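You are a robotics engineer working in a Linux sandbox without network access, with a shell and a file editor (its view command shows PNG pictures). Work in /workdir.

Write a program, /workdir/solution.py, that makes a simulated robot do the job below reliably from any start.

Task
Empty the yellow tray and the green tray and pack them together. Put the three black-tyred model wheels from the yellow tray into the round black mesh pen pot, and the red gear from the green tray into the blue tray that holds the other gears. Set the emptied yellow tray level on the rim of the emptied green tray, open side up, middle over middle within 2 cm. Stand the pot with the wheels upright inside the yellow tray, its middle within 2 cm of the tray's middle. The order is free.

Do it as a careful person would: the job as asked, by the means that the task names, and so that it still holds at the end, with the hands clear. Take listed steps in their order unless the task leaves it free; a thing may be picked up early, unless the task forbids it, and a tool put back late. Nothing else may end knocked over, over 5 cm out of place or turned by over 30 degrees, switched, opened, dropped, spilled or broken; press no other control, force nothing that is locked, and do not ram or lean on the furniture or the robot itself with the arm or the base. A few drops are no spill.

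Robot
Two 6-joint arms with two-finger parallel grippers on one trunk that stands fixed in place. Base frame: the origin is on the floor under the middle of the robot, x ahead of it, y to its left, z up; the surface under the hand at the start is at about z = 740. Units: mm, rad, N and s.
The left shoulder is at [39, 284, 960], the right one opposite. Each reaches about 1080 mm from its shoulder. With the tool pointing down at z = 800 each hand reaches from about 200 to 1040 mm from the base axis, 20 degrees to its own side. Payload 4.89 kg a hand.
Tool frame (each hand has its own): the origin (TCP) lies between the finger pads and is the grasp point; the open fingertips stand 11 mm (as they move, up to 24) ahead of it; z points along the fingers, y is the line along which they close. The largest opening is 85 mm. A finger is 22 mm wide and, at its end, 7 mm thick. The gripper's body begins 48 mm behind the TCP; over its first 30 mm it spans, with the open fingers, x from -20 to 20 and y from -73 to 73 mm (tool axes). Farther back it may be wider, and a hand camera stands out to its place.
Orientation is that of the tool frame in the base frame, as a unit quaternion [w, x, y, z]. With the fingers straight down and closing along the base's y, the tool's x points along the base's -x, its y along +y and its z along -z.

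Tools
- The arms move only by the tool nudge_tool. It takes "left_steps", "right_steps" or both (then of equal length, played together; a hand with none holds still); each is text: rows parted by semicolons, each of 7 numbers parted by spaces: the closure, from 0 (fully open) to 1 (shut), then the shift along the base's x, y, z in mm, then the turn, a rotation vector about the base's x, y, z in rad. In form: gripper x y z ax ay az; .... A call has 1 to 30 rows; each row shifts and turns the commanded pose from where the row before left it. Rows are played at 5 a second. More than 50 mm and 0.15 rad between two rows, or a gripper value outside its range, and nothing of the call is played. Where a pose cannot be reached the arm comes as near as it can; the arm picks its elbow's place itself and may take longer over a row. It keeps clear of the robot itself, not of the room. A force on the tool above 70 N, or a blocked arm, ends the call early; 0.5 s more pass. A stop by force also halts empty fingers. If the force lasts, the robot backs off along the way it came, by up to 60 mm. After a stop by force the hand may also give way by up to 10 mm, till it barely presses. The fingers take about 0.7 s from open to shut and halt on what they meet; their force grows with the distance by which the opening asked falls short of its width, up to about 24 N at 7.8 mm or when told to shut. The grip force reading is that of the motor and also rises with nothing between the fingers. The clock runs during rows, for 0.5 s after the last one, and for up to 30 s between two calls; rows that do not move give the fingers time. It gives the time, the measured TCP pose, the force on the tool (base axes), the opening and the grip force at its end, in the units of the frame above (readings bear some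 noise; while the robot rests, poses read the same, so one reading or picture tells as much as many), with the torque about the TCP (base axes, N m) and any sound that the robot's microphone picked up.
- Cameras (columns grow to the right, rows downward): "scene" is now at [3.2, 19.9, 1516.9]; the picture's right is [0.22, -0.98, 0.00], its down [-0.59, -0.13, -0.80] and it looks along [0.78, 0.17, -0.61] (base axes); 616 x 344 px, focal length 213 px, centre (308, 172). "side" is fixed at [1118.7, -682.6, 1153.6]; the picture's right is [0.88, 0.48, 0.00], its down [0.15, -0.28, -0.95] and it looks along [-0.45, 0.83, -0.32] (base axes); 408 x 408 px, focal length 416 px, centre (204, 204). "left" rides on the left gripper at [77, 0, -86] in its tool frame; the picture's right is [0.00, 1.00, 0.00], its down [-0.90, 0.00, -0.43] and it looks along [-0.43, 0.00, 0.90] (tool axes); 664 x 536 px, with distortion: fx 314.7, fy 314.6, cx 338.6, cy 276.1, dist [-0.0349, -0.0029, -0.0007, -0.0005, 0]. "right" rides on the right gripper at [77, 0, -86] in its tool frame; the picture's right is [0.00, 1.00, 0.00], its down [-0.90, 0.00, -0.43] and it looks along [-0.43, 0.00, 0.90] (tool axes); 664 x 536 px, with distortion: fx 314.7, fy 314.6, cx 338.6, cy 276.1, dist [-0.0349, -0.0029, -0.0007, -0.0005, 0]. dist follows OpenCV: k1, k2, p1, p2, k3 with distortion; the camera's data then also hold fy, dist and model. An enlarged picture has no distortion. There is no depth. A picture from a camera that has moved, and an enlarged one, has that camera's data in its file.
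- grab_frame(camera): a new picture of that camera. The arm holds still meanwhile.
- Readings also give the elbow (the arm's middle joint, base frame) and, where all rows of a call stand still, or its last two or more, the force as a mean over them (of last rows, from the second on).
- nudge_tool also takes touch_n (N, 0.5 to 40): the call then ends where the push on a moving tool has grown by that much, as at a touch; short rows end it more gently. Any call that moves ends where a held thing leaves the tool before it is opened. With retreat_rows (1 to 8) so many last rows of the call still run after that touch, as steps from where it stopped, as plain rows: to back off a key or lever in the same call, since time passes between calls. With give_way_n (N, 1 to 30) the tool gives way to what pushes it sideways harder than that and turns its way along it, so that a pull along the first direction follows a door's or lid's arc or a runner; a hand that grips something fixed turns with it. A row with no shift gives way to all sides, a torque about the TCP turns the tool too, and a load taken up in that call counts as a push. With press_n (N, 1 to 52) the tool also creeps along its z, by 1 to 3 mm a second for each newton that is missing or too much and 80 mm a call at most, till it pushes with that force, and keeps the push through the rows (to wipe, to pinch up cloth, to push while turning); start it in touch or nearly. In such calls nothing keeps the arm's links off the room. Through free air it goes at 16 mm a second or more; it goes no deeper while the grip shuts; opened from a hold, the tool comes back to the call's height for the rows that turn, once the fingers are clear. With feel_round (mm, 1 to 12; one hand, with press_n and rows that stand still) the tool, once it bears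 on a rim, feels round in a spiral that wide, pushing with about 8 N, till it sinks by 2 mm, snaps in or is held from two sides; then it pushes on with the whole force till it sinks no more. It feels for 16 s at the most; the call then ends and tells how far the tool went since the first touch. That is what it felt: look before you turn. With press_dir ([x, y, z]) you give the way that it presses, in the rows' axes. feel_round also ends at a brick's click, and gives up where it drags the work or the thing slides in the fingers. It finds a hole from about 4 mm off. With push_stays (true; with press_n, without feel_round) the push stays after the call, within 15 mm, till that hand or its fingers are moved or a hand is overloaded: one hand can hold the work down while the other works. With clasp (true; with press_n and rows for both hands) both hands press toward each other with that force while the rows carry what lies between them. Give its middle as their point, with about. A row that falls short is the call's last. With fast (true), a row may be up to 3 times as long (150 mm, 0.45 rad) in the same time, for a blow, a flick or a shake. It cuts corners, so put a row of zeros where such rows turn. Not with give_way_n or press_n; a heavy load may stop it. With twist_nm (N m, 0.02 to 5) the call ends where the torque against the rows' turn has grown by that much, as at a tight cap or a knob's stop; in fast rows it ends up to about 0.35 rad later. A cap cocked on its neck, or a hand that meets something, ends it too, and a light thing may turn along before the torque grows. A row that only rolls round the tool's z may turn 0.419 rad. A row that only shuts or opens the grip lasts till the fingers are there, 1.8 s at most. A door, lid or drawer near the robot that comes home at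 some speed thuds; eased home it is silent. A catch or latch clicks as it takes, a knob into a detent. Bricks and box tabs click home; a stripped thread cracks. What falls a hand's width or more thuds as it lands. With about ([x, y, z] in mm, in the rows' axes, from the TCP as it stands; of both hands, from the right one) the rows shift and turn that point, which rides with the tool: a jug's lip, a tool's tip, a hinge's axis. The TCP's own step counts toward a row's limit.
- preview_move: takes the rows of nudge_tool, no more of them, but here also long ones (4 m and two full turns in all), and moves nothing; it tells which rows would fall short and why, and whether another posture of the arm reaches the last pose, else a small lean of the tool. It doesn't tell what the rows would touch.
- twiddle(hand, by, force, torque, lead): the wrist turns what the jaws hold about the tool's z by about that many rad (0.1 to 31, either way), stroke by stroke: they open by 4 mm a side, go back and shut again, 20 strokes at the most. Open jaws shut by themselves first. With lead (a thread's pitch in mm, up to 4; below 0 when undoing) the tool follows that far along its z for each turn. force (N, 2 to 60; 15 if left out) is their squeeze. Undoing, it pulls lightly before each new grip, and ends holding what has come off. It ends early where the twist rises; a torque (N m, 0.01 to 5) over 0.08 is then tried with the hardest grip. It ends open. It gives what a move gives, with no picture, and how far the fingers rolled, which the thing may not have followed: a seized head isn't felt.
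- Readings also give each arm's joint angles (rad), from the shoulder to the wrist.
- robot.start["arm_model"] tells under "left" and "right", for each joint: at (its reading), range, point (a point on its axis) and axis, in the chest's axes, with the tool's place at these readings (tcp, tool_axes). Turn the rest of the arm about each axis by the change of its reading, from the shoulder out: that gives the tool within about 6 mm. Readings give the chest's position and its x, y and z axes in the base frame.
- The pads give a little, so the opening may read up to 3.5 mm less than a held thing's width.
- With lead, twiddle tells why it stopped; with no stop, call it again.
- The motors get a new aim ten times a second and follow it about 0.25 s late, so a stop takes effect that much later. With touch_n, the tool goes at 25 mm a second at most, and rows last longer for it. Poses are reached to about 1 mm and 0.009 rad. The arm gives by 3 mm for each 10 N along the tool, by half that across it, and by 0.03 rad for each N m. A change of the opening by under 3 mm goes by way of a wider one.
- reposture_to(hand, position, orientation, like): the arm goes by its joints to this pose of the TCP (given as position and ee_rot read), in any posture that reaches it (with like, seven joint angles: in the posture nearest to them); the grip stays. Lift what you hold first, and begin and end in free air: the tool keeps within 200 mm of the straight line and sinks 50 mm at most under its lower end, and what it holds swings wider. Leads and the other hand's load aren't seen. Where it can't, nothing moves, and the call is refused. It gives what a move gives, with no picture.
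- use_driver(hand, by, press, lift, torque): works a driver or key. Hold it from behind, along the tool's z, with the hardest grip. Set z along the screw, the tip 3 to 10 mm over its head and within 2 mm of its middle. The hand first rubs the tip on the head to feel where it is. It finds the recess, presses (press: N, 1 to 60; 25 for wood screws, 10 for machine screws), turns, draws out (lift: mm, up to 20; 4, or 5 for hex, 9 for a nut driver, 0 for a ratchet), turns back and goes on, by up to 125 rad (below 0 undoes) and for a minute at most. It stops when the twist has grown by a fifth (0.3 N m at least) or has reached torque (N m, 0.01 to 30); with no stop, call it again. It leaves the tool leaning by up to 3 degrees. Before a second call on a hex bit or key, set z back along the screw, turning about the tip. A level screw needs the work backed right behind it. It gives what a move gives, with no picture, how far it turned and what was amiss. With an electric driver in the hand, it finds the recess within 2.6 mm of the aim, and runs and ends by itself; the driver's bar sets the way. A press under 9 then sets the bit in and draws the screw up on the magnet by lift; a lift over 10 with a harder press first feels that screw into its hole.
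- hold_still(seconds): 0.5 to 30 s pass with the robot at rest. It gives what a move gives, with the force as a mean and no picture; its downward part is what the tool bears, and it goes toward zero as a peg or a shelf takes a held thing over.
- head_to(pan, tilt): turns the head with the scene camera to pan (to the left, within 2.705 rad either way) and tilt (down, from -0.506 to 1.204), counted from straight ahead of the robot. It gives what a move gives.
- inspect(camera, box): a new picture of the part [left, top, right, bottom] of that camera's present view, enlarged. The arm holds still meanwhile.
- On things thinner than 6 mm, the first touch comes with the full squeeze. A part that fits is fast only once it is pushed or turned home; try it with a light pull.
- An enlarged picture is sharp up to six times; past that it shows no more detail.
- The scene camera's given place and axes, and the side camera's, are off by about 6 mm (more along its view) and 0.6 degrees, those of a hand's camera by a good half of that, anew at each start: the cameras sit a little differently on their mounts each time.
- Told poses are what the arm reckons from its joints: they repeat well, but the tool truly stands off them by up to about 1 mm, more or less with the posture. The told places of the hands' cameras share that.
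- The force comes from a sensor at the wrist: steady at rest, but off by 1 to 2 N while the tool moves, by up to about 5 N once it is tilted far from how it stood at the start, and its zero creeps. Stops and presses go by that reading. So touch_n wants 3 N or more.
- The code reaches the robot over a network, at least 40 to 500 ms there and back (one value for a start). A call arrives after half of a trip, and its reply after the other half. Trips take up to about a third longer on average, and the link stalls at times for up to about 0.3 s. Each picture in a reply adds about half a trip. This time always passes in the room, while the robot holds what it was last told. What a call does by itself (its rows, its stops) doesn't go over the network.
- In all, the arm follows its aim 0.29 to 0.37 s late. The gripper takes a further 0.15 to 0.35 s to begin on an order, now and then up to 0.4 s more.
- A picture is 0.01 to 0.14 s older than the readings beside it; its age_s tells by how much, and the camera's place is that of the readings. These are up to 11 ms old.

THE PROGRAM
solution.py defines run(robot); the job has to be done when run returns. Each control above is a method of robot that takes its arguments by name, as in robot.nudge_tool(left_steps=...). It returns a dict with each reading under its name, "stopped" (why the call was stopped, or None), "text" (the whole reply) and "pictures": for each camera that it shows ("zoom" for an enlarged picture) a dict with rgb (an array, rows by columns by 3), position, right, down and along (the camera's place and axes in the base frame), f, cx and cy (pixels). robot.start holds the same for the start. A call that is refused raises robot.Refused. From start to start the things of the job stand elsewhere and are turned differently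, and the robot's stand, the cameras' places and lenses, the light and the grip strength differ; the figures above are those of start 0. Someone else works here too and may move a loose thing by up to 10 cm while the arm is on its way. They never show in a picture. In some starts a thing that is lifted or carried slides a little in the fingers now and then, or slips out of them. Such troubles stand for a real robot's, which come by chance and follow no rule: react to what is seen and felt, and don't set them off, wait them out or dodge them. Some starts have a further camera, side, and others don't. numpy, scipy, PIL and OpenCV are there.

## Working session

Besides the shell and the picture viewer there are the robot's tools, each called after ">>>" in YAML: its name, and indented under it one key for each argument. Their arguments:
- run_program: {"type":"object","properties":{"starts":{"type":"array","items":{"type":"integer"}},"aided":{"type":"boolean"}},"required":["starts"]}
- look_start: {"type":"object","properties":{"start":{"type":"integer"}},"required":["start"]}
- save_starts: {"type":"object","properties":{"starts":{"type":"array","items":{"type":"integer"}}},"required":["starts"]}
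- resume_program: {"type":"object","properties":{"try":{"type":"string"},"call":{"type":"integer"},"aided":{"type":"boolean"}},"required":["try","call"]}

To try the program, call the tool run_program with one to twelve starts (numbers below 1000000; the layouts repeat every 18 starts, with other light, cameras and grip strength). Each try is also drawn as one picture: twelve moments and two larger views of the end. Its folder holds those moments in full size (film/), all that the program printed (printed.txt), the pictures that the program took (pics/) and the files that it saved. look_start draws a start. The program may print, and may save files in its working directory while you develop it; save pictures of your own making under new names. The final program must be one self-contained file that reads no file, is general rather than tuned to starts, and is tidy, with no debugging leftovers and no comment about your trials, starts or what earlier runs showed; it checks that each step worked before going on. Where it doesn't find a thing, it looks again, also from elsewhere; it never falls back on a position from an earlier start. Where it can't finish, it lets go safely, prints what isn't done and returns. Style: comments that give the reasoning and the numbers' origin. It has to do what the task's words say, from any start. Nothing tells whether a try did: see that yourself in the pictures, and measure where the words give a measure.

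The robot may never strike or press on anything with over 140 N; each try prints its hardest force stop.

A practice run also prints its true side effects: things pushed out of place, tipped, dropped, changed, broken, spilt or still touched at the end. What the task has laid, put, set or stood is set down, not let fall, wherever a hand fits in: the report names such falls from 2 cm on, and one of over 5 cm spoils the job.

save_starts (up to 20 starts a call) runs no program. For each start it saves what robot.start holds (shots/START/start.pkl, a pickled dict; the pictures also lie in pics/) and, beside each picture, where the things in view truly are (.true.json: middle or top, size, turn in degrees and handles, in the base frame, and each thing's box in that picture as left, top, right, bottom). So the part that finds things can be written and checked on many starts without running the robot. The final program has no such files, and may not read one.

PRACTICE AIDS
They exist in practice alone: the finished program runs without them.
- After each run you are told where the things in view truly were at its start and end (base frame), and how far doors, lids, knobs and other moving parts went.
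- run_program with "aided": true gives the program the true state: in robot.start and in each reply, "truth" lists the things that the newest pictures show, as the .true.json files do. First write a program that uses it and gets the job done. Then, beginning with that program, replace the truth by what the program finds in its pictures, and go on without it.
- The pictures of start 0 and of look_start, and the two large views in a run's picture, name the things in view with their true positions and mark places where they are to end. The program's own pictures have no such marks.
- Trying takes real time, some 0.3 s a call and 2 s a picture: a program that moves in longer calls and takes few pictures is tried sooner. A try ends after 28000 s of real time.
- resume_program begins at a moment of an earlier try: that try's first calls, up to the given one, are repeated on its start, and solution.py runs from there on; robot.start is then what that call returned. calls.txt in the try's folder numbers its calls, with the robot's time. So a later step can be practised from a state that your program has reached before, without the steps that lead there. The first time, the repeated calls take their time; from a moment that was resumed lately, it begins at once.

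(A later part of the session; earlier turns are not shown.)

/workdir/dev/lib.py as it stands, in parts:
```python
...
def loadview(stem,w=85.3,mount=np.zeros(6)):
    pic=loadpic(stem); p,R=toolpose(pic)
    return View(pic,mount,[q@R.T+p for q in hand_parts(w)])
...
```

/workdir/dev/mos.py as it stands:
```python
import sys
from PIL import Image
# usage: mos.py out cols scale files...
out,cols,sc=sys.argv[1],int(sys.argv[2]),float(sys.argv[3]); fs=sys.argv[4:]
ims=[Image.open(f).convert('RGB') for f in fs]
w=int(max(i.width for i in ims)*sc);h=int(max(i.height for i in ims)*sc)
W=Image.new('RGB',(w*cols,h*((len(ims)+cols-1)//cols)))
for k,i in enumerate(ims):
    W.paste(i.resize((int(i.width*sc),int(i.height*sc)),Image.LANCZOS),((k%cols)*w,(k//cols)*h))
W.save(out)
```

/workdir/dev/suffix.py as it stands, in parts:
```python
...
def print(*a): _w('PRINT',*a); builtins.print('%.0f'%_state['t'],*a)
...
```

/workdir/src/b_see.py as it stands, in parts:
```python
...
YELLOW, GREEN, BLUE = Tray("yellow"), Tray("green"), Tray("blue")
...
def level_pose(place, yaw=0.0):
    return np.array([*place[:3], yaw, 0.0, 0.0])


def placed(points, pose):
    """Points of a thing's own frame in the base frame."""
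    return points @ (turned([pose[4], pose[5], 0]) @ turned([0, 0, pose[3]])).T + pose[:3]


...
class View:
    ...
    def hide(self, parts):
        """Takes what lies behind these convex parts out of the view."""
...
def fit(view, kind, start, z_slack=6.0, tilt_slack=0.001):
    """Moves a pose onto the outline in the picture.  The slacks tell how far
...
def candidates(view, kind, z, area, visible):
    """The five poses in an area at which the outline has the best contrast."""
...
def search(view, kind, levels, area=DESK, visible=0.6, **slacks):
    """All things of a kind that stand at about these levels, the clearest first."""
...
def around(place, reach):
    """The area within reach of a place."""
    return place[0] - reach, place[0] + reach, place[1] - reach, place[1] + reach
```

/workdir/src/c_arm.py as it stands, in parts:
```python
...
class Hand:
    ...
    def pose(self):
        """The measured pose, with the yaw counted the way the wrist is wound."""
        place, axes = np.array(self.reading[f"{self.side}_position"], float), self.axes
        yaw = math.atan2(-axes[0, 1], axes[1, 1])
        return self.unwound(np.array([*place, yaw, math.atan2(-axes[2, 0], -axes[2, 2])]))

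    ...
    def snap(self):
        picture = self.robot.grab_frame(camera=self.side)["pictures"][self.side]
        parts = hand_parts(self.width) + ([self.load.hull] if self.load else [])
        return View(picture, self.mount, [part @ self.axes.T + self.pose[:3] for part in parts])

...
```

>>> run_program:
  starts: [1,2,3,4]
  aided: true

```text
start 1: the program ran to its end; ended at 620 s after 325 calls; force stops 0; side effects: none; picture: runs/012_start1/film.png
truly, at the start (base frame, mm): model wheel middle [766.0, 100.0, 755.0], turned -52.0 degrees; pen pot middle [770.0, -338.0, 789.0], turned 109.0 degrees; model wheel middle [714.0, 40.0, 755.0], turned -58.0 degrees; model wheel middle [766.0, -20.0, 755.0], turned -62.0 degrees; thirty-six-tooth gear middle [740.0, 300.0, 747.0], turned -90.0 degrees; gears tray top [969.0, 128.0, 743.0], turned -49.0 degrees; wheels tray middle [740.0, 40.0, 760.0], turned -90.0 degrees; spare gears tray middle [740.0, 300.0, 760.0], turned -90.0 degrees; wheels tray top [740.0, 40.0, 743.0], turned -90.0 degrees
truly, at the end (base frame, mm): model wheel middle [766.0, -333.0, 777.0], turned -51.0 degrees; pen pot middle [770.0, -338.0, 789.0], turned 109.0 degrees; model wheel middle [770.0, -337.0, 755.0], turned -61.0 degrees; model wheel middle [770.0, -333.0, 799.0], turned -66.0 degrees; thirty-six-tooth gear middle [1011.0, 102.0, 747.0], turned -98.0 degrees; gears tray top [969.0, 128.0, 743.0], turned -49.0 degrees; wheels tray middle [740.0, 301.0, 800.0], turned -75.0 degrees; spare gears tray middle [740.0, 300.0, 760.0], turned -90.0 degrees; wheels tray top [740.0, 301.0, 783.0], turned -75.0 degrees
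truly, parts that move: charger lid turns from 0 (shut) to 110 (open) degrees: -0 at the start, -0 to -0 on the way, -0 at the end; generator crank turns from 0 (shut) to 360 (open) degrees: -0 at the start, -0 to -0 on the way, -0 at the end; generator pinion turns from 0 (shut) to 360 (open) degrees: 0 at the start, 0 to 0 on the way, 0 at the end; kitchen scale tare button slides from 0 (shut) to 2 (open) mm: -0 at the start, -0 to -0 on the way, -0 at the end; top drawer slides from 0 (shut) to 380 (open) mm: 0 at the start, 0 to 0 on the way, 0 at the end; middle drawer slides from 0 (shut) to 380 (open) mm: 0 at the start, 0 to 0 on the way, 0 at the end; main mouse second button slides from 0 (shut) to 1 (open) mm: -0 at the start, -0 to -0 on the way, -0 at the end; main mouse wheel turns from 0 (shut) to 360 (open) degrees: -0 at the start, -0 to -0 on the way, -0 at the end
131 Looking again: the red gear can't be found.
197 Looking again: the red gear can't be found.
394 Looking again: the green tray can't be found.
431 Looking again: the green tray can't be found.
469 Looking again: the green tray can't be found.
506 Looking again: the green tray can't be found.
546 Looking again: something is in the way under the yellow tray.
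620 Not done: the yellow tray is not level and centred on the green one; the pot is not upright and centred in the yellow tray.

start 2: the program ran to its end; ended at 585 s after 246 calls; force stops 0; side effects: none; picture: runs/012_start2/film.png
truly, at the start (base frame, mm): model wheel middle [716.0, 50.0, 755.0], turned -52.0 degrees; pen pot middle [700.0, -318.0, 789.0], turned -67.0 degrees; model wheel middle [664.0, -10.0, 755.0], turned -58.0 degrees; model wheel middle [716.0, -70.0, 755.0], turned -62.0 degrees; thirty-six-tooth gear middle [690.0, 250.0, 747.0], turned -90.0 degrees; gears tray top [948.0, -95.0, 743.0], turned 151.0 degrees; wheels tray middle [690.0, -10.0, 760.0], turned -90.0 degrees; spare gears tray middle [690.0, 250.0, 760.0], turned -90.0 degrees; wheels tray top [690.0, -10.0, 743.0], turned -90.0 degrees; nine-hole beam middle [860.0, -260.0, 745.0], turned -28.0 degrees; generator crank middle [963.0, -500.0, 823.0], turned to -0.0 degrees (shut 0.0, open 360.0); generator pinion middle [973.0, -535.0, 840.0], turned to 0.0 degrees (shut 0.0, open 360.0)
truly, at the end (base frame, mm): model wheel middle [697.0, -318.0, 799.0], turned -51.0 degrees; pen pot middle [698.0, -318.0, 789.0], turned -67.0 degrees; model wheel middle [699.0, -318.0, 755.0], turned -61.0 degrees; model wheel middle [700.0, -320.0, 777.0], turned -63.0 degrees; thirty-six-tooth gear middle [894.0, -82.0, 750.0], turned -103.0 degrees; gears tray top [948.0, -95.0, 743.0], turned 151.0 degrees; wheels tray middle [691.0, 250.0, 800.0], turned -105.0 degrees; spare gears tray middle [690.0, 250.0, 760.0], turned -90.0 degrees; wheels tray top [691.0, 250.0, 783.0], turned -105.0 degrees; programming lead plug middle [832.0, 669.0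, 968.0], turned -90.0 degrees; main mouse middle [716.0, 624.0, 761.0], turned -48.0 degrees; hard mouse pad middle [687.0, 643.0, 741.0], turned -87.0 degrees
truly, parts that move: generator crank turns from 0 (shut) to 360 (open) degrees: -0 at the start, -0 to -0 on the way, -0 at the end; generator pinion turns from 0 (shut) to 360 (open) degrees: 0 at the start, 0 to 0 on the way, 0 at the end; top drawer slides from 0 (shut) to 380 (open) mm: 0 at the start, 0 to 0 on the way, 0 at the end; disc tray slides from 0 (shut) to 140 (open) mm: 0 at the start, 0 to 0 on the way, 0 at the end; tower power button slides from 0 (shut) to 2 (open) mm: -0 at the start, -0 to -0 on the way, -0 at the end; main mouse second button slides from 0 (shut) to 1 (open) mm: -0 at the start, -0 to -0 on the way, -0 at the end; main mouse wheel turns from 0 (shut) to 360 (open) degrees: -0 at the start, -0 to -0 on the way, -0 at the end; main mouse main button slides from 0 (shut) to 1 (open) mm: -0 at the start, -0 to -0 on the way, -0 at the end
288 Looking again: the fingers can't get at the yellow tray.
332 Looking again: the green tray can't be found.
382 Looking again: the green tray can't be found.
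430 Looking again: the green tray can't be found.
480 Looking again: the green tray can't be found.
529 Looking again: the green tray can't be found.
579 Looking again: the green tray can't be found.
585 Not done: the yellow tray is not level and centred on the green one; the pot is not upright and centred in the yellow tray.

start 3: the program ran to its end; ended at 376 s after 166 calls; force stops 0; side effects: none; picture: runs/012_start3/film.png
truly, at the start (base frame, mm): model wheel middle [766.0, 50.0, 755.0], turned -52.0 degrees; pen pot middle [792.0, -303.0, 789.0], turned 39.0 degrees; model wheel middle [714.0, -10.0, 755.0], turned -58.0 degrees; model wheel middle [766.0, -70.0, 755.0], turned -62.0 degrees; thirty-six-tooth gear middle [740.0, 250.0, 747.0], turned -90.0 degrees; gears tray top [948.0, -32.0, 743.0], turned 144.0 degrees; wheels tray middle [740.0, -10.0, 760.0], turned -90.0 degrees; spare gears tray middle [740.0, 250.0, 760.0], turned -90.0 degrees; wheels tray top [740.0, -10.0, 743.0], turned -90.0 degrees; nine-hole beam middle [910.0, -260.0, 745.0], turned -28.0 degrees
truly, at the end (base frame, mm): model wheel middle [732.0, 250.0, 821.0], turned -61.0 degrees; pen pot middle [739.0, 249.0, 833.0], turned 42.0 degrees; model wheel middle [740.0, 245.0, 799.0], turned -60.0 degrees; model wheel middle [740.0, 247.0, 843.0], turned -56.0 degrees; thirty-six-tooth gear middle [901.0, -17.0, 747.0], turned 54.0 degrees; gears tray top [948.0, -32.0, 743.0], turned 144.0 degrees; wheels tray middle [741.0, 250.0, 800.0], turned -75.0 degrees; spare gears tray middle [740.0, 250.0, 760.0], turned -90.0 degrees; wheels tray top [741.0, 250.0, 783.0], turned -75.0 degrees
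truly, parts that move: charger lid turns from 0 (shut) to 110 (open) degrees: -0 at the start, -0 to -0 on the way, -0 at the end; generator crank turns from 0 (shut) to 360 (open) degrees: -0 at the start, -0 to -0 on the way, -0 at the end; top drawer slides from 0 (shut) to 380 (open) mm: 0 at the start, 0 to 0 on the way, 0 at the end; kitchen scale tare button slides from 0 (shut) to 2 (open) mm: -0 at the start, -0 to -0 on the way, -0 at the end
282 Looking again: the pot has slipped out of the fingers.
376 Done.

start 4: the program ran to its end; ended at 297 s after 145 calls; force stops 0; side effects: none; picture: runs/012_start4/film.png
truly, at the start (base frame, mm): model wheel middle [716.0, 50.0, 755.0], turned -52.0 degrees; pen pot middle [726.0, -171.0, 789.0], turned 106.0 degrees; model wheel middle [664.0, -10.0, 755.0], turned -58.0 degrees; model wheel middle [716.0, -70.0, 755.0], turned -62.0 degrees; thirty-six-tooth gear middle [690.0, 250.0, 747.0], turned -90.0 degrees; gears tray top [913.0, 61.0, 743.0], turned 107.0 degrees; wheels tray middle [690.0, -10.0, 760.0], turned -90.0 degrees; spare gears tray middle [690.0, 250.0, 760.0], turned -90.0 degrees; wheels tray top [690.0, -10.0, 743.0], turned -90.0 degrees
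truly, at the end (base frame, mm): model wheel middle [689.0, 249.0, 843.0], turned -51.0 degrees; pen pot middle [690.0, 251.0, 833.0], turned 106.0 degrees; model wheel middle [690.0, 250.0, 799.0], turned -60.0 degrees; model wheel middle [687.0, 251.0, 821.0], turned -57.0 degrees; thirty-six-tooth gear middle [886.0, 104.0, 750.0], turned -124.0 degrees; gears tray top [913.0, 61.0, 743.0], turned 107.0 degrees; wheels tray middle [691.0, 251.0, 800.0], turned -75.0 degrees; spare gears tray middle [690.0, 250.0, 760.0], turned -90.0 degrees; wheels tray top [691.0, 251.0, 783.0], turned -75.0 degrees; main mouse middle [716.0, 624.0, 761.0], turned -48.0 degrees; hard mouse pad middle [687.0, 643.0, 741.0], turned -87.0 degrees
truly, parts that move: charger lid turns from 0 (shut) to 110 (open) degrees: -0 at the start, -0 to -0 on the way, -0 at the end; generator crank turns from 0 (shut) to 360 (open) degrees: -0 at the start, -0 to -0 on the way, -0 at the end; main mouse second button slides from 0 (shut) to 1 (open) mm: -0 at the start, -0 to -0 on the way, -0 at the end; top drawer slides from 0 (shut) to 380 (open) mm: 0 at the start, 0 to 0 on the way, 0 at the end
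297 Done.
```

```bash
cd /workdir && cat > dev/lg.sh <<'EOF'
# usage: lg.sh run from_t to_t [all]
awk -v a=$2 -v b=$3 '{t=substr($1,2)+0; if(t>=a&&t<=b)print}' /workdir/runs/$1/log.txt | ( [ -n "$4" ] && cat || grep -v '  mv\|note_wh' ) | sed 's/ cpu [0-9.]*//; s/, 0.0, 0.0\]/]/; s/, -0.0, 0.0\]/]/; s/, 0.0, -0.0\]/]/; s/, -0.0, -0.0\]/]/' | cut -c1-${W:-170}
EOF
sh dev/lg.sh 012_start1 55 235; echo ...; sh dev/lg.sh 012_start1 340 620 | grep -v 'TRUE.*wheels.*, 820' | head -50; echo; sh dev/lg.sh 012_start2 235 335
```

```text
[56 #28] calibrate ('left', None, [-2.97, 2.67, -2.91], [-0.2, 0.2, 0.41], 740.32)
[60 #30] close_look ('left', 'blue tray', [970.0, 127.12, 740.32, 2.28])
[63 #32] close_look ('left', 'red gear', [740.96, 299.65, 744.32, -0.0])
[63 #32] best_grasp ([740.96, 299.65, 762.97], 58.0, 6.0)
[69 #34]   still? red gear [0.07, 0.76, 0.52, -0.0] 0.6 1.0
[78 #38]   TRUE [('thirty', (740.0, 299.0, 747.0), 0, 0)]
[78 #38] gear_release [1004.31, 101.26, 774.09, -0.17, 0.4]
[82 #39]   TRUE [('thirty', (1011.0, 101.0, 811.0), 0, 23)]
[82 #40]   still? blue tray [0.11, 0.67, -0.99, 0.0] 1.0 0.45
[86 #41]   TRUE [('thirty', (1011.0, 100.0, 756.0), 0, 23)]
[88 #42]   TRUE [('thirty', (985.0, 63.0, 747.0), 0, 0)]
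[89 #43]   TRUE [('thirty', (1011.0, 100.0, 757.0), 0, 23)]
[90 #44]   TRUE [('thirty', (1011.0, 102.0, 747.0), 0, 0)]
[97 #47] close_look ('left', 'blue tray', [970.09, 126.84, 740.32, 2.28])
[100 #49] close_look ('left', 'red gear', None)
[116 #57] close_look ('left', 'red gear', None)
[131 #64] PRINT Looking again: the red gear can't be found.
[139 #67] close_look ('left', 'blue tray', [970.3, 126.85, 740.32, 2.28])
[142 #69] close_look ('left', 'red gear', None)
[159 #77] close_look ('left', 'red gear', None)
[177 #83] close_look ('left', 'red gear', None)
[197 #91] close_look ('left', 'red gear', None)
[197 #91] PRINT Looking again: the red gear can't be found.
[200 #93] close_look ('left', 'blue tray', [970.24, 127.11, 740.32, 2.28])
[202 #95] close_look ('left', 'red gear', None)
[219 #103] close_look ('left', 'red gear', None)
...
[340 #158] close_look ('left', 'green tray', [740.45, 300.05, 740.32, 1.57])
[340 #158] best_grasp ([679.1, 41.15, 777.46, -1.56, -0.0], 24, 5.76)
[345 #160]   still? yellow tray [0.0, -0.77, -1.2, -0.0] 1.0 0.62
[350 #162]   TRUE [('wheels', (743.0, 42.0, 760.0), -90.0, 0)]
[353 #163]   TRUE [('wheels', (801.0, 317.0, 819.0), -75.0, 0)]
[353 #164]   still? green tray [1.49, -0.66, -0.0, 0.0] 1.0 0.3
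[358 #166]   TRUE [('wheels', (741.0, 300.0, 800.0), -75.0, 0)]
[364 #171] close_look ('left', 'yellow tray', [742.06, 299.53, 780.32, 1.83])
[372 #177] close_look ('left', 'green tray', None)
[394 #190] PRINT Looking again: the green tray can't be found.
[401 #193] close_look ('left', 'yellow tray', [742.0, 299.45, 780.32, 1.83])
[409 #199] close_look ('left', 'green tray', None)
[431 #212] PRINT Looking again: the green tray can't be found.
[438 #215] close_look ('left', 'yellow tray', [741.9, 299.28, 780.32, 1.83])
[446 #221] close_look ('left', 'green tray', None)
[469 #234] PRINT Looking again: the green tray can't be found.
[476 #237] close_look ('left', 'yellow tray', [742.08, 299.13, 780.32, 1.83])
[484 #243] close_look ('left', 'green tray', None)
[506 #256] PRINT Looking again: the green tray can't be found.
[513 #259] close_look ('left', 'yellow tray', [741.87, 299.41, 780.32, 1.83])
[519 #263] close_look ('left', 'green tray', [769.83, 330.55, 740.32, -0.0])
[519 #263] best_grasp ([680.55, 282.9, 817.46, -1.31, -0.0], 24, 5.74)
[523 #265]   still? yellow tray [0.18, -0.25, -0.54, -0.0] 1.0 0.61
[531 #268]   TRUE [('wheels', (783.0, 393.0, 800.0), -15.0, 0)]
[531 #269]   still? green tray [1.6, 0.0] 0.44 0.32
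[534 #270]   TRUE [('wheels', (844.0, 495.0, 915.0), -19.0, 0)]
[536 #272]   TRUE [('wheels', (820.0, 461.0, 914.0), -22.0, 1)]
[536 #273] close_look ('left', 'green tray', [740.36, 300.24, 740.32, 1.57])
[539 #274]   TRUE [('wheels', (801.0, 320.0, 800.0), -75.0, 0)]
[539 #275]   still? green tray [1.17, -0.88, -0.0, 0.0] 1.0 0.31
[541 #276]   TRUE [('wheels', (738.0, 303.0, 800.0), -75.0, 0)]
[544 #279]   TRUE [('wheels', (738.0, 302.0, 800.0), -75.0, 0)]
[546 #280] PRINT Looking again: something is in the way under the yellow tray.
[547 #281]   TRUE [('wheels', (740.0, 303.0, 800.0), -75.0, 0)]
[548 #282]   TRUE [('wheels', (740.0, 302.0, 800.0), -75.0, 0)]
[554 #287] close_look ('left', 'yellow tray', [741.49, 301.8, 780.32, 1.83])
[560 #291] close_look ('left', 'green tray', [770.14, 330.62, 740.32, 3.14])
[560 #291] best_grasp ([680.15, 285.41, 817.46, -1.31, -0.0], 24, 5.74)
[564 #293]   still? yellow tray [-0.08, -0.35, -0.73, 0.0] 1.0 0.62
[569 #295]   TRUE [('wheels', (741.0, 302.0, 800.0), -75.0, 0)]
[572 #297]   still? green tray [1.29, 0.0] 0.42 0.32
[577 #299]   TRUE [('wheels', (769.0, 331.0, 800.0), -15.0, 0)]
[584 #304] close_look ('left', 'yellow tray', [770.61, 330.86, 780.32, 2.88])
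[589 #308] close_look ('left', 'green tray', [738.79, 301.52, 740.32, 1.57])
[589 #308] best_grasp ([754.45, 269.45, 817.46, -0.26, -0.0], 24, 5.95)
[592 #310]   still? yellow tray [-0.17, -0.16, -0.44, 0.0] 0.88 0.62
[598 #312]   TRUE [('wheels', (769.0, 330.0, 800.0), -14.0, 0)]
[601 #314]   still? green tray [3.45, -3.72, -0.01, 0.0] 0.97 0.29
[604 #315]   TRUE [('wheels', (918.0, 319.0, 936.0), -79.0, 0)]
[604 #316] close_look ('left', 'green tray', [741.09, 299.95, 740.32, 1.57])

[238 #93] close_look ('right', 'yellow tray', [686.64, -10.96, 739.08, 1.56])
[249 #96] close_look ('left', 'yellow tray', [688.25, -8.93, 739.22, 1.57])
[254 #98] close_look ('left', 'green tray', [690.34, 250.51, 739.22, 1.57])
[254 #98] best_grasp ([624.75, -8.88, 776.36, -1.57, -0.0], 24, 5.78)
[259 #100]   still? yellow tray [0.29, 0.58, -0.78, -0.0] 1.0 0.62
[266 #102]   TRUE [('wheels', (688.0, -9.0, 760.0), -90.0, 0)]
[269 #103]   TRUE [('wheels', (751.0, 233.0, 820.0), -105.0, 0)]
[269 #104]   TRUE [('wheels', (751.0, 234.0, 820.0), -105.0, 0)]
[269 #104]   still? green tray [0.63, 0.75, -0.0, -0.0] 1.0 0.33
[272 #105]   TRUE [('wheels', (690.0, 250.0, 820.0), -105.0, 0)]
[275 #106]   TRUE [('wheels', (690.0, 250.0, 800.0), -105.0, 0)]
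[277 #107]   TRUE [('wheels', (691.0, 250.0, 800.0), -105.0, 0)]
[283 #111] close_look ('left', 'yellow tray', [690.47, 250.64, 779.22, 1.32])
[288 #113] close_look ('left', 'green tray', [707.37, 242.21, 739.83, 1.65, -0.19, -0.18])
[288 #113] best_grasp None
[288 #113] PRINT Looking again: the fingers can't get at the yellow tray.
[292 #115] close_look ('left', 'yellow tray', [690.62, 250.58, 779.22, 1.32])
[304 #121] close_look ('left', 'green tray', None)
[332 #134] PRINT Looking again: the green tray can't be found.
```

```bash
cd /workdir && sh dev/lg.sh 012_start1 519 546 all; cat > dev/pic.sh <<'EOF'
# usage: pic.sh run call -> picture file of that grab call
python3 - "$@" <<'PY'
import sys,glob
run=sys.argv[1]; calls=[l.split() for l in open(f'/workdir/runs/{run}/calls.txt')]
g=[int(c[0]) for c in calls if c[-1]=='grab_frame']
P=[p for p in sorted(glob.glob(f'/workdir/runs/{run}/pics/*.png'),key=lambda p:int(p.split('/')[-1].split('_')[0])) if not p.split('/')[-1].startswith('000')]
for c in sys.argv[2:]: print(P[g.index(int(c))])
PY
EOF
python3 dev/mos.py dev/m.png 3 0.8 $(sh dev/pic.sh 012_start1 49 69 177 263) $(sh dev/pic.sh 012_start2 113 121)
```

```text
[519 #262]   mv left 4  [642.6, 445.9, 930.0] F [-0.3, 0.3, 0.4] w 85.2 
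[519 #263] close_look ('left', 'green tray', [769.83, 330.55, 740.32, -0.0])
[519 #263] best_grasp ([680.55, 282.9, 817.46, -1.31, -0.0], 24, 5.74)
[523 #264]   mv left 12  [680.1, 282.8, 851.4] F [-0.1, 0.4, 1.1] w 24.4 
[523 #265]   still? yellow tray [0.18, -0.25, -0.54, -0.0] 1.0 0.61
[526 #266]   mv left 13 touch [680.0, 282.8, 818.4] F [0.1, 0.6, 0.8] w 24.0 
[528 #267]   mv left 1  [680.0, 282.7, 818.4] F [0.7, -0.2, 0.9] w 2.8 
[531 #268]   mv left 12  [770.0, 330.4, 838.1] F [-0.3, 0.6, 1.5] w 2.8 
[531 #268]   TRUE [('wheels', (783.0, 393.0, 800.0), -15.0, 0)]
[531 #269]   still? green tray [1.6, 0.0] 0.44 0.32
[534 #270]   mv left 9  [826.4, 434.4, 952.6] F [0.4, 0.1, -0.4] w 2.8 
[534 #270]   TRUE [('wheels', (844.0, 495.0, 915.0), -19.0, 0)]
[536 #272]   mv left 5  [800.7, 401.0, 953.2] F [0.5, 0.4, 0.3] w 2.8 
[536 #272]   TRUE [('wheels', (820.0, 461.0, 914.0), -22.0, 1)]
[536 #273] close_look ('left', 'green tray', [740.36, 300.24, 740.32, 1.57])
[539 #274]   mv left 11  [740.5, 300.4, 838.4] F [1.1, 0.4, -0.2] w 2.8 
[539 #274]   TRUE [('wheels', (801.0, 320.0, 800.0), -75.0, 0)]
[539 #275]   still? green tray [1.17, -0.88, -0.0, 0.0] 1.0 0.31
[541 #276]   mv left 6  [678.3, 283.5, 838.6] F [1.2, 0.3, 1.2] w 2.8 
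[541 #276]   TRUE [('wheels', (738.0, 303.0, 800.0), -75.0, 0)]
[542 #277]   mv left 10 touch [678.3, 283.5, 838.6] F [0.8, 0.6, 1.2] w 2.8 stopped in row 3 (left hand): TOUCH; the commanded pose now lies on the row's line, as far alo
[543 #278]   mv left 10 touch [678.2, 283.5, 838.6] F [0.5, 0.5, 1.5] w 2.8 stopped in row 3 (left hand): TOUCH; the commanded pose now lies on the row's line, as far alo
[544 #279]   mv left 10 touch [678.2, 283.4, 838.6] F [1.2, 0.2, 2.0] w 2.8 stopped in row 4 (left hand): TOUCH; the commanded pose now lies on the row's line, as far alo
[544 #279]   TRUE [('wheels', (738.0, 302.0, 800.0), -75.0, 0)]
[546 #280]   mv left 10 touch [678.2, 283.3, 838.6] F [1.0, 0.2, 2.1] w 2.8 stopped in row 3 (left hand): TOUCH; the commanded pose now lies on the row's line, as far alo
[546 #280] PRINT Looking again: something is in the way under the yellow tray.
```

View /workdir/dev/m.png

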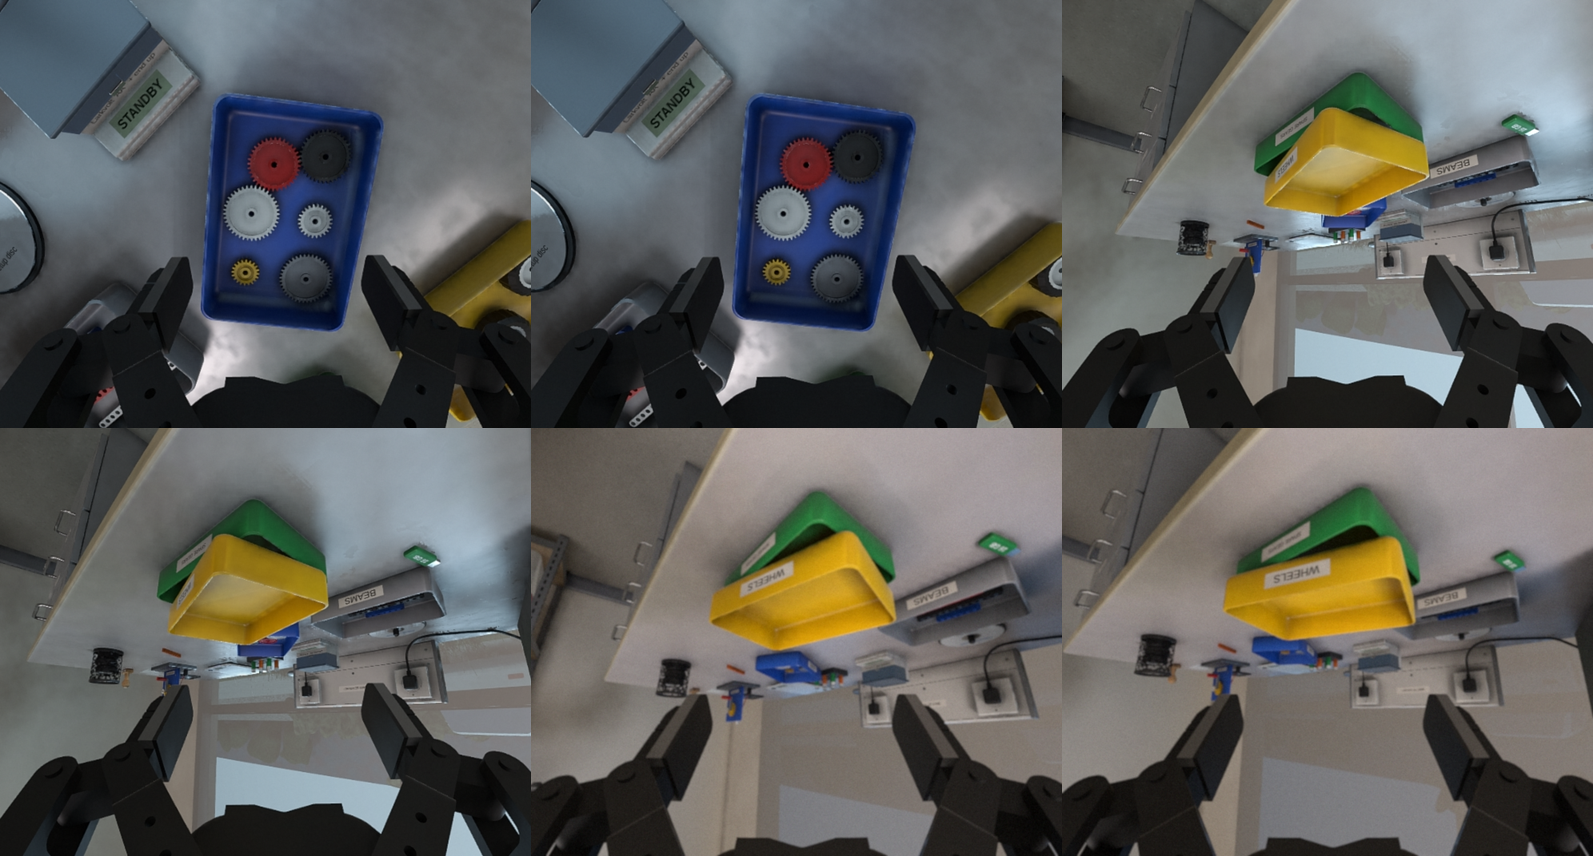

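```bash
cd /workdir && sh dev/lg.sh 012_start1 564 580 all | grep -v still; echo; sh dev/lg.sh 012_start3 262 376 all | grep -v "close_look\|w 8[45]" | cut -c1-150 | sed "s/('model ', [^)]*), 0, [0-9]*),//g"; cat > /tmp/t.py <<'EOF'
exec(open('/workdir/dev/lib.py').read())
import subprocess,re
def pics(run,*calls): return [p[:-4] for p in subprocess.check_output(['sh','dev/pic.sh',run,*map(str,calls)]).decode().split()]
def mount(run,side):
    m=re.search(r"calibrate \('%s', None, (\[.*?\]), (\[.*?\]), ([0-9.]*)"%side,open(f'runs/{run}/log.txt').read())
    return np.r_[eval(m[1]),np.radians(eval(m[2]))]
for run,calls,y,g in (('012_start1',(177,199,263),([742,299.5,780.3],1.83),([740.5,300,740.3],1.57)),('012_start2',(113,121),([690.5,250.6,779.2],1.32),([690.3,250.5,739.2],1.57))):
    for p in pics(run,*calls):
        v=loadview(p,mount=mount(run,'left')); v.hide([placed(YELLOW.hull,level_pose(*y))]); G=level_pose(*g)
        f=fit(v,GREEN,G); print(p[-12:],v.place.round(),(f.pose-G).round(1),np.round(f[1:],2))
        for c in candidates(v,GREEN,G[2],around(G,125),0.3): f=fit(v,GREEN,c); print('    ',c[:4].round(1),f.pose[:4].round(1),np.round(f[1:],2))
EOF
python3 /tmp/t.py; sed -n '2,6p' /tmp/t.py >> dev/lib.py
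```

```text
[564 #292]   mv left 12  [679.8, 285.1, 851.3] F [0.6, 0.4, 1.3] w 23.6 
[568 #294]   mv left 13 touch [680.3, 285.1, 817.9] F [0.5, 0.3, 1.3] w 23.6 
[569 #295]   mv left 1  [680.4, 285.1, 817.8] F [1.1, -0.3, 0.7] w 2.8 
[569 #295]   TRUE [('wheels', (741.0, 302.0, 800.0), -75.0, 0)]
[572 #296]   mv left 12  [770.3, 330.0, 837.7] F [0.1, 0.2, 0.3] w 2.8 
[572 #296]   TRUE [('wheels', (786.0, 391.0, 820.0), -15.0, 0)]
[574 #298]   mv left 6  [753.8, 269.5, 837.9] F [0.5, 0.6, 0.0] w 2.8 
[574 #298]   TRUE [('wheels', (769.0, 331.0, 820.0), -15.0, 0)]
[577 #299]   mv left 10 touch [754.1, 269.6, 817.9] F [0.9, 0.5, 1.0] w 2.8 stopped in row 9 (left hand): TOUCH; the commanded pose now lies on the row's line, as far alo
[577 #299]   TRUE [('wheels', (769.0, 331.0, 800.0), -15.0, 0)]
[578 #300]   mv left 4 touch [754.2, 269.6, 817.9] F [0.9, 0.1, 1.6] w 2.8 stopped in row 3 (left hand): TOUCH; the commanded pose now lies on the row's line, as far alon
[579 #301]   mv left 1  [754.2, 269.6, 817.9] F [0.8, 0.1, 0.9] w 16.8 
[580 #302]   mv left 3  [754.0, 269.6, 872.6] F [0.5, 0.1, 0.3] w 16.8 

[267 #116] best_grasp ([751.28, -299.54, 836.19, -1.31, 0.5], 24, 1.68)
[270 #118] best_grasp ([756.8, -318.06, 839.14, -1.11, -0.0], 24, 5.73)
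[275 #119]   mv right 12  [756.8, -317.9, 868.5] F [0.5] w 24.0 
[275 #120]   still? pot [-0.32, 0.06, 1.54, -0.0] 0.86 0.71
[278 #121]   mv right 11 touch [757.4, -318.2, 838.8] F [-0.1, -0.3, -0.1] w 24.0 
[280 #122]   mv right 1  [757.3, -318.2, 838.8] F [0.0, -0.6, 0.2] w 4.0 
[280 #122]   TRUE [   ('pen
[282 #123]   mv right 14  [740.2, -217.0, 899.4] F [-0.2, 0.1, -0.2] w 0.0 stopped in row 8 (right hand): the held thing left the tool; the commanded 
[282 #123]   TRUE [   ('pen
[282 #123] PRINT Looking again: the pot has slipped out of the fingers.
[284 #124]   mv right 1  [740.0, -219.0, 899.4] F [-0.1, -0.5, 0.0] w 14.0 
[285 #125]   mv right 3  [739.7, -218.7, 954.4] F [0.1, -0.3, -0.2] w 14.0 
[290 #129] best_grasp ([693.56, -329.5, 837.24, -1.31, 0.4], 24, 2.47)
[293 #131] best_grasp ([700.24, -309.06, 839.14, 1.03, -0.0], 24, 5.73)
[298 #132]   mv right 20  [698.9, -308.7, 867.7] F [0.3, -0.6, 0.2] w 23.6 
[298 #133]   still? pot [-0.61, 0.19, 1.27, -0.0] 0.84 0.71
[302 #134]   mv right 11 touch [700.0, -308.8, 839.0] F [0.3, -0.3, -0.1] w 23.6 
[304 #135]   mv right 1  [700.0, -308.9, 839.1] F [0.1, -0.7, 0.4] w 4.4 
[304 #135]   TRUE [   ('pen
[308 #136]   mv right 15  [706.2, 12.5, 898.6] F [0.5, -0.6, -2.0] w 4.4 
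[308 #136]   TRUE [   ('pen po',
[313 #137]   mv right 23 touch [706.1, 12.4, 839.2] F [0.1, -0.5, -1.2] w 4.4 stopped in row 23 (right hand): TOUCH; the commanded pose now lies on th
[313 #137]   TRUE [   ('pen po',
[314 #138]   mv right 3 touch [706.5, 12.4, 839.1] F [0.5, -0.1, 0.1] w 4.4 stopped in row 3 (right hand): TOUCH; the commanded pose now lies on the r
[314 #138]   TRUE [('model ', (739.0, -11.0, 755.0), 0, 0)]
[316 #139]   mv right 1  [706.4, 12.4, 839.1] F [0.3, -0.2, 0.0] w 18.0 
[317 #140]   mv right 3  [706.2, 12.5, 894.7] F [0.2, -0.1, -0.7] w 18.0 
[320 #142] best_grasp ([699.19, -8.18, 839.14, -1.51, -0.0], 24, 5.73)
[329 #145] best_grasp ([700.06, -9.35, 839.97, -1.51, -0.0], 24, 5.73)
[335 #146]   mv left 18  [700.7, -9.7, 868.7] F [-0.9, -0.5, 1.1] w 23.6 
[335 #147]   still? pot [-0.58, 0.08, 0.74, 0.0] 0.96 0.72
[339 #148]   mv left 11 touch [699.5, -9.7, 839.3] F [-0.5, -0.6, 0.5] w 23.6 
[340 #149]   mv left 1  [699.4, -9.8, 839.5] F [-0.6, -1.2, -0.2] w 5.6 
[340 #149]   TRUE [   ('pen po'
[344 #150]   mv left 15  [740.6, 249.3, 939.1] F [-0.9, -0.7, -2.6] w 4.8 
[344 #150]   TRUE [   ('pen po
[344 #151]   still? yellow tray [0.23, 0.19, -1.19, 0.0] 1.0 0.58
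[347 #152]   mv left 5  [702.0, 247.2, 939.7] F [-0.5, -0.1, -2.6] w 4.8 
[347 #152]   TRUE [   ('pen po
[352 #153]   mv left 22 touch [702.2, 247.1, 884.3] F [-0.6, -0.1, -1.3] w 4.8 stopped in row 21 (left hand): TOUCH; the commanded pose now lies on th
[352 #153]   TRUE [   ('pen po
[353 #154]   mv left 4 touch [702.0, 247.3, 884.0] F [-1.1, -0.9, -1.6] w 4.8 stopped in row 3 (left hand): TOUCH; the commanded pose now lies on the 
[353 #154]   TRUE [('model ', (740.0, 245.0, 799.0), 0, 0)]
[355 #155]   mv left 1  [702.1, 247.3, 884.0] F [-0.6, -0.5, -0.2] w 18.8 
[355 #155]   TRUE [('model ', (732.0, 250.0, 821.0), 0, 0)]
[357 #156]   mv left 3  [702.6, 247.4, 938.9] F [-0.7, -1.2, -0.2] w 18.8 
[376 #166] PRINT Done.
ics/212_left [531. 502. 930.] [-0.1 -0.3 -1.1  0.   0.   0. ] [1.   0.48]
     [768.5 328.  740.3   3.1] [769.6 330.3 740.3   3.1] [0.85 0.43]
     [759.5 206.5 740.3   2. ] [753.9 206.3 740.2   2.1] [0.3  0.36]
ics/236_left [554. 522. 929.] [ 0.2 -0.1 -1.   0.   0.   0. ] [1.   0.44]
     [768.5 328.  740.3   0. ] [770.1 330.5 740.3   0. ] [0.74 0.45]
     [750.5 220.  740.3   1.8] [747.1 219.4 740.2   1.7] [0.27 0.34]
ics/304_left [553. 522. 930.] [ 0.  -0.1 -0.8  0.   0.   0. ] [1.   0.43]
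     [768.5 328.  740.3   0. ] [770.  330.4 740.3  -0. ] [0.73 0.46]
     [746.  229.  740.3   1.8] [740.  231.2 740.1   1.9] [0.49 0.34]
ics/146_left [516. 454. 950.] [-0.8  0.7 -0.   0.   0.   0. ] [0.76 0.42]
     [700.3 251.5 739.2   1.6] [689.6 251.1 739.    1.6] [0.76 0.42]
ics/155_left [483. 423. 924.] [-1.3  0.  -0.   0.  -0.  -0. ] [0.98 0.44]
     [718.3 274.  739.2   3.1] [718.9 280.2 739.1   3.1] [0.75 0.46]
     [691.3 193.  739.2   1.7] [689.3 193.  739.1   1.6] [0.71 0.28]
```

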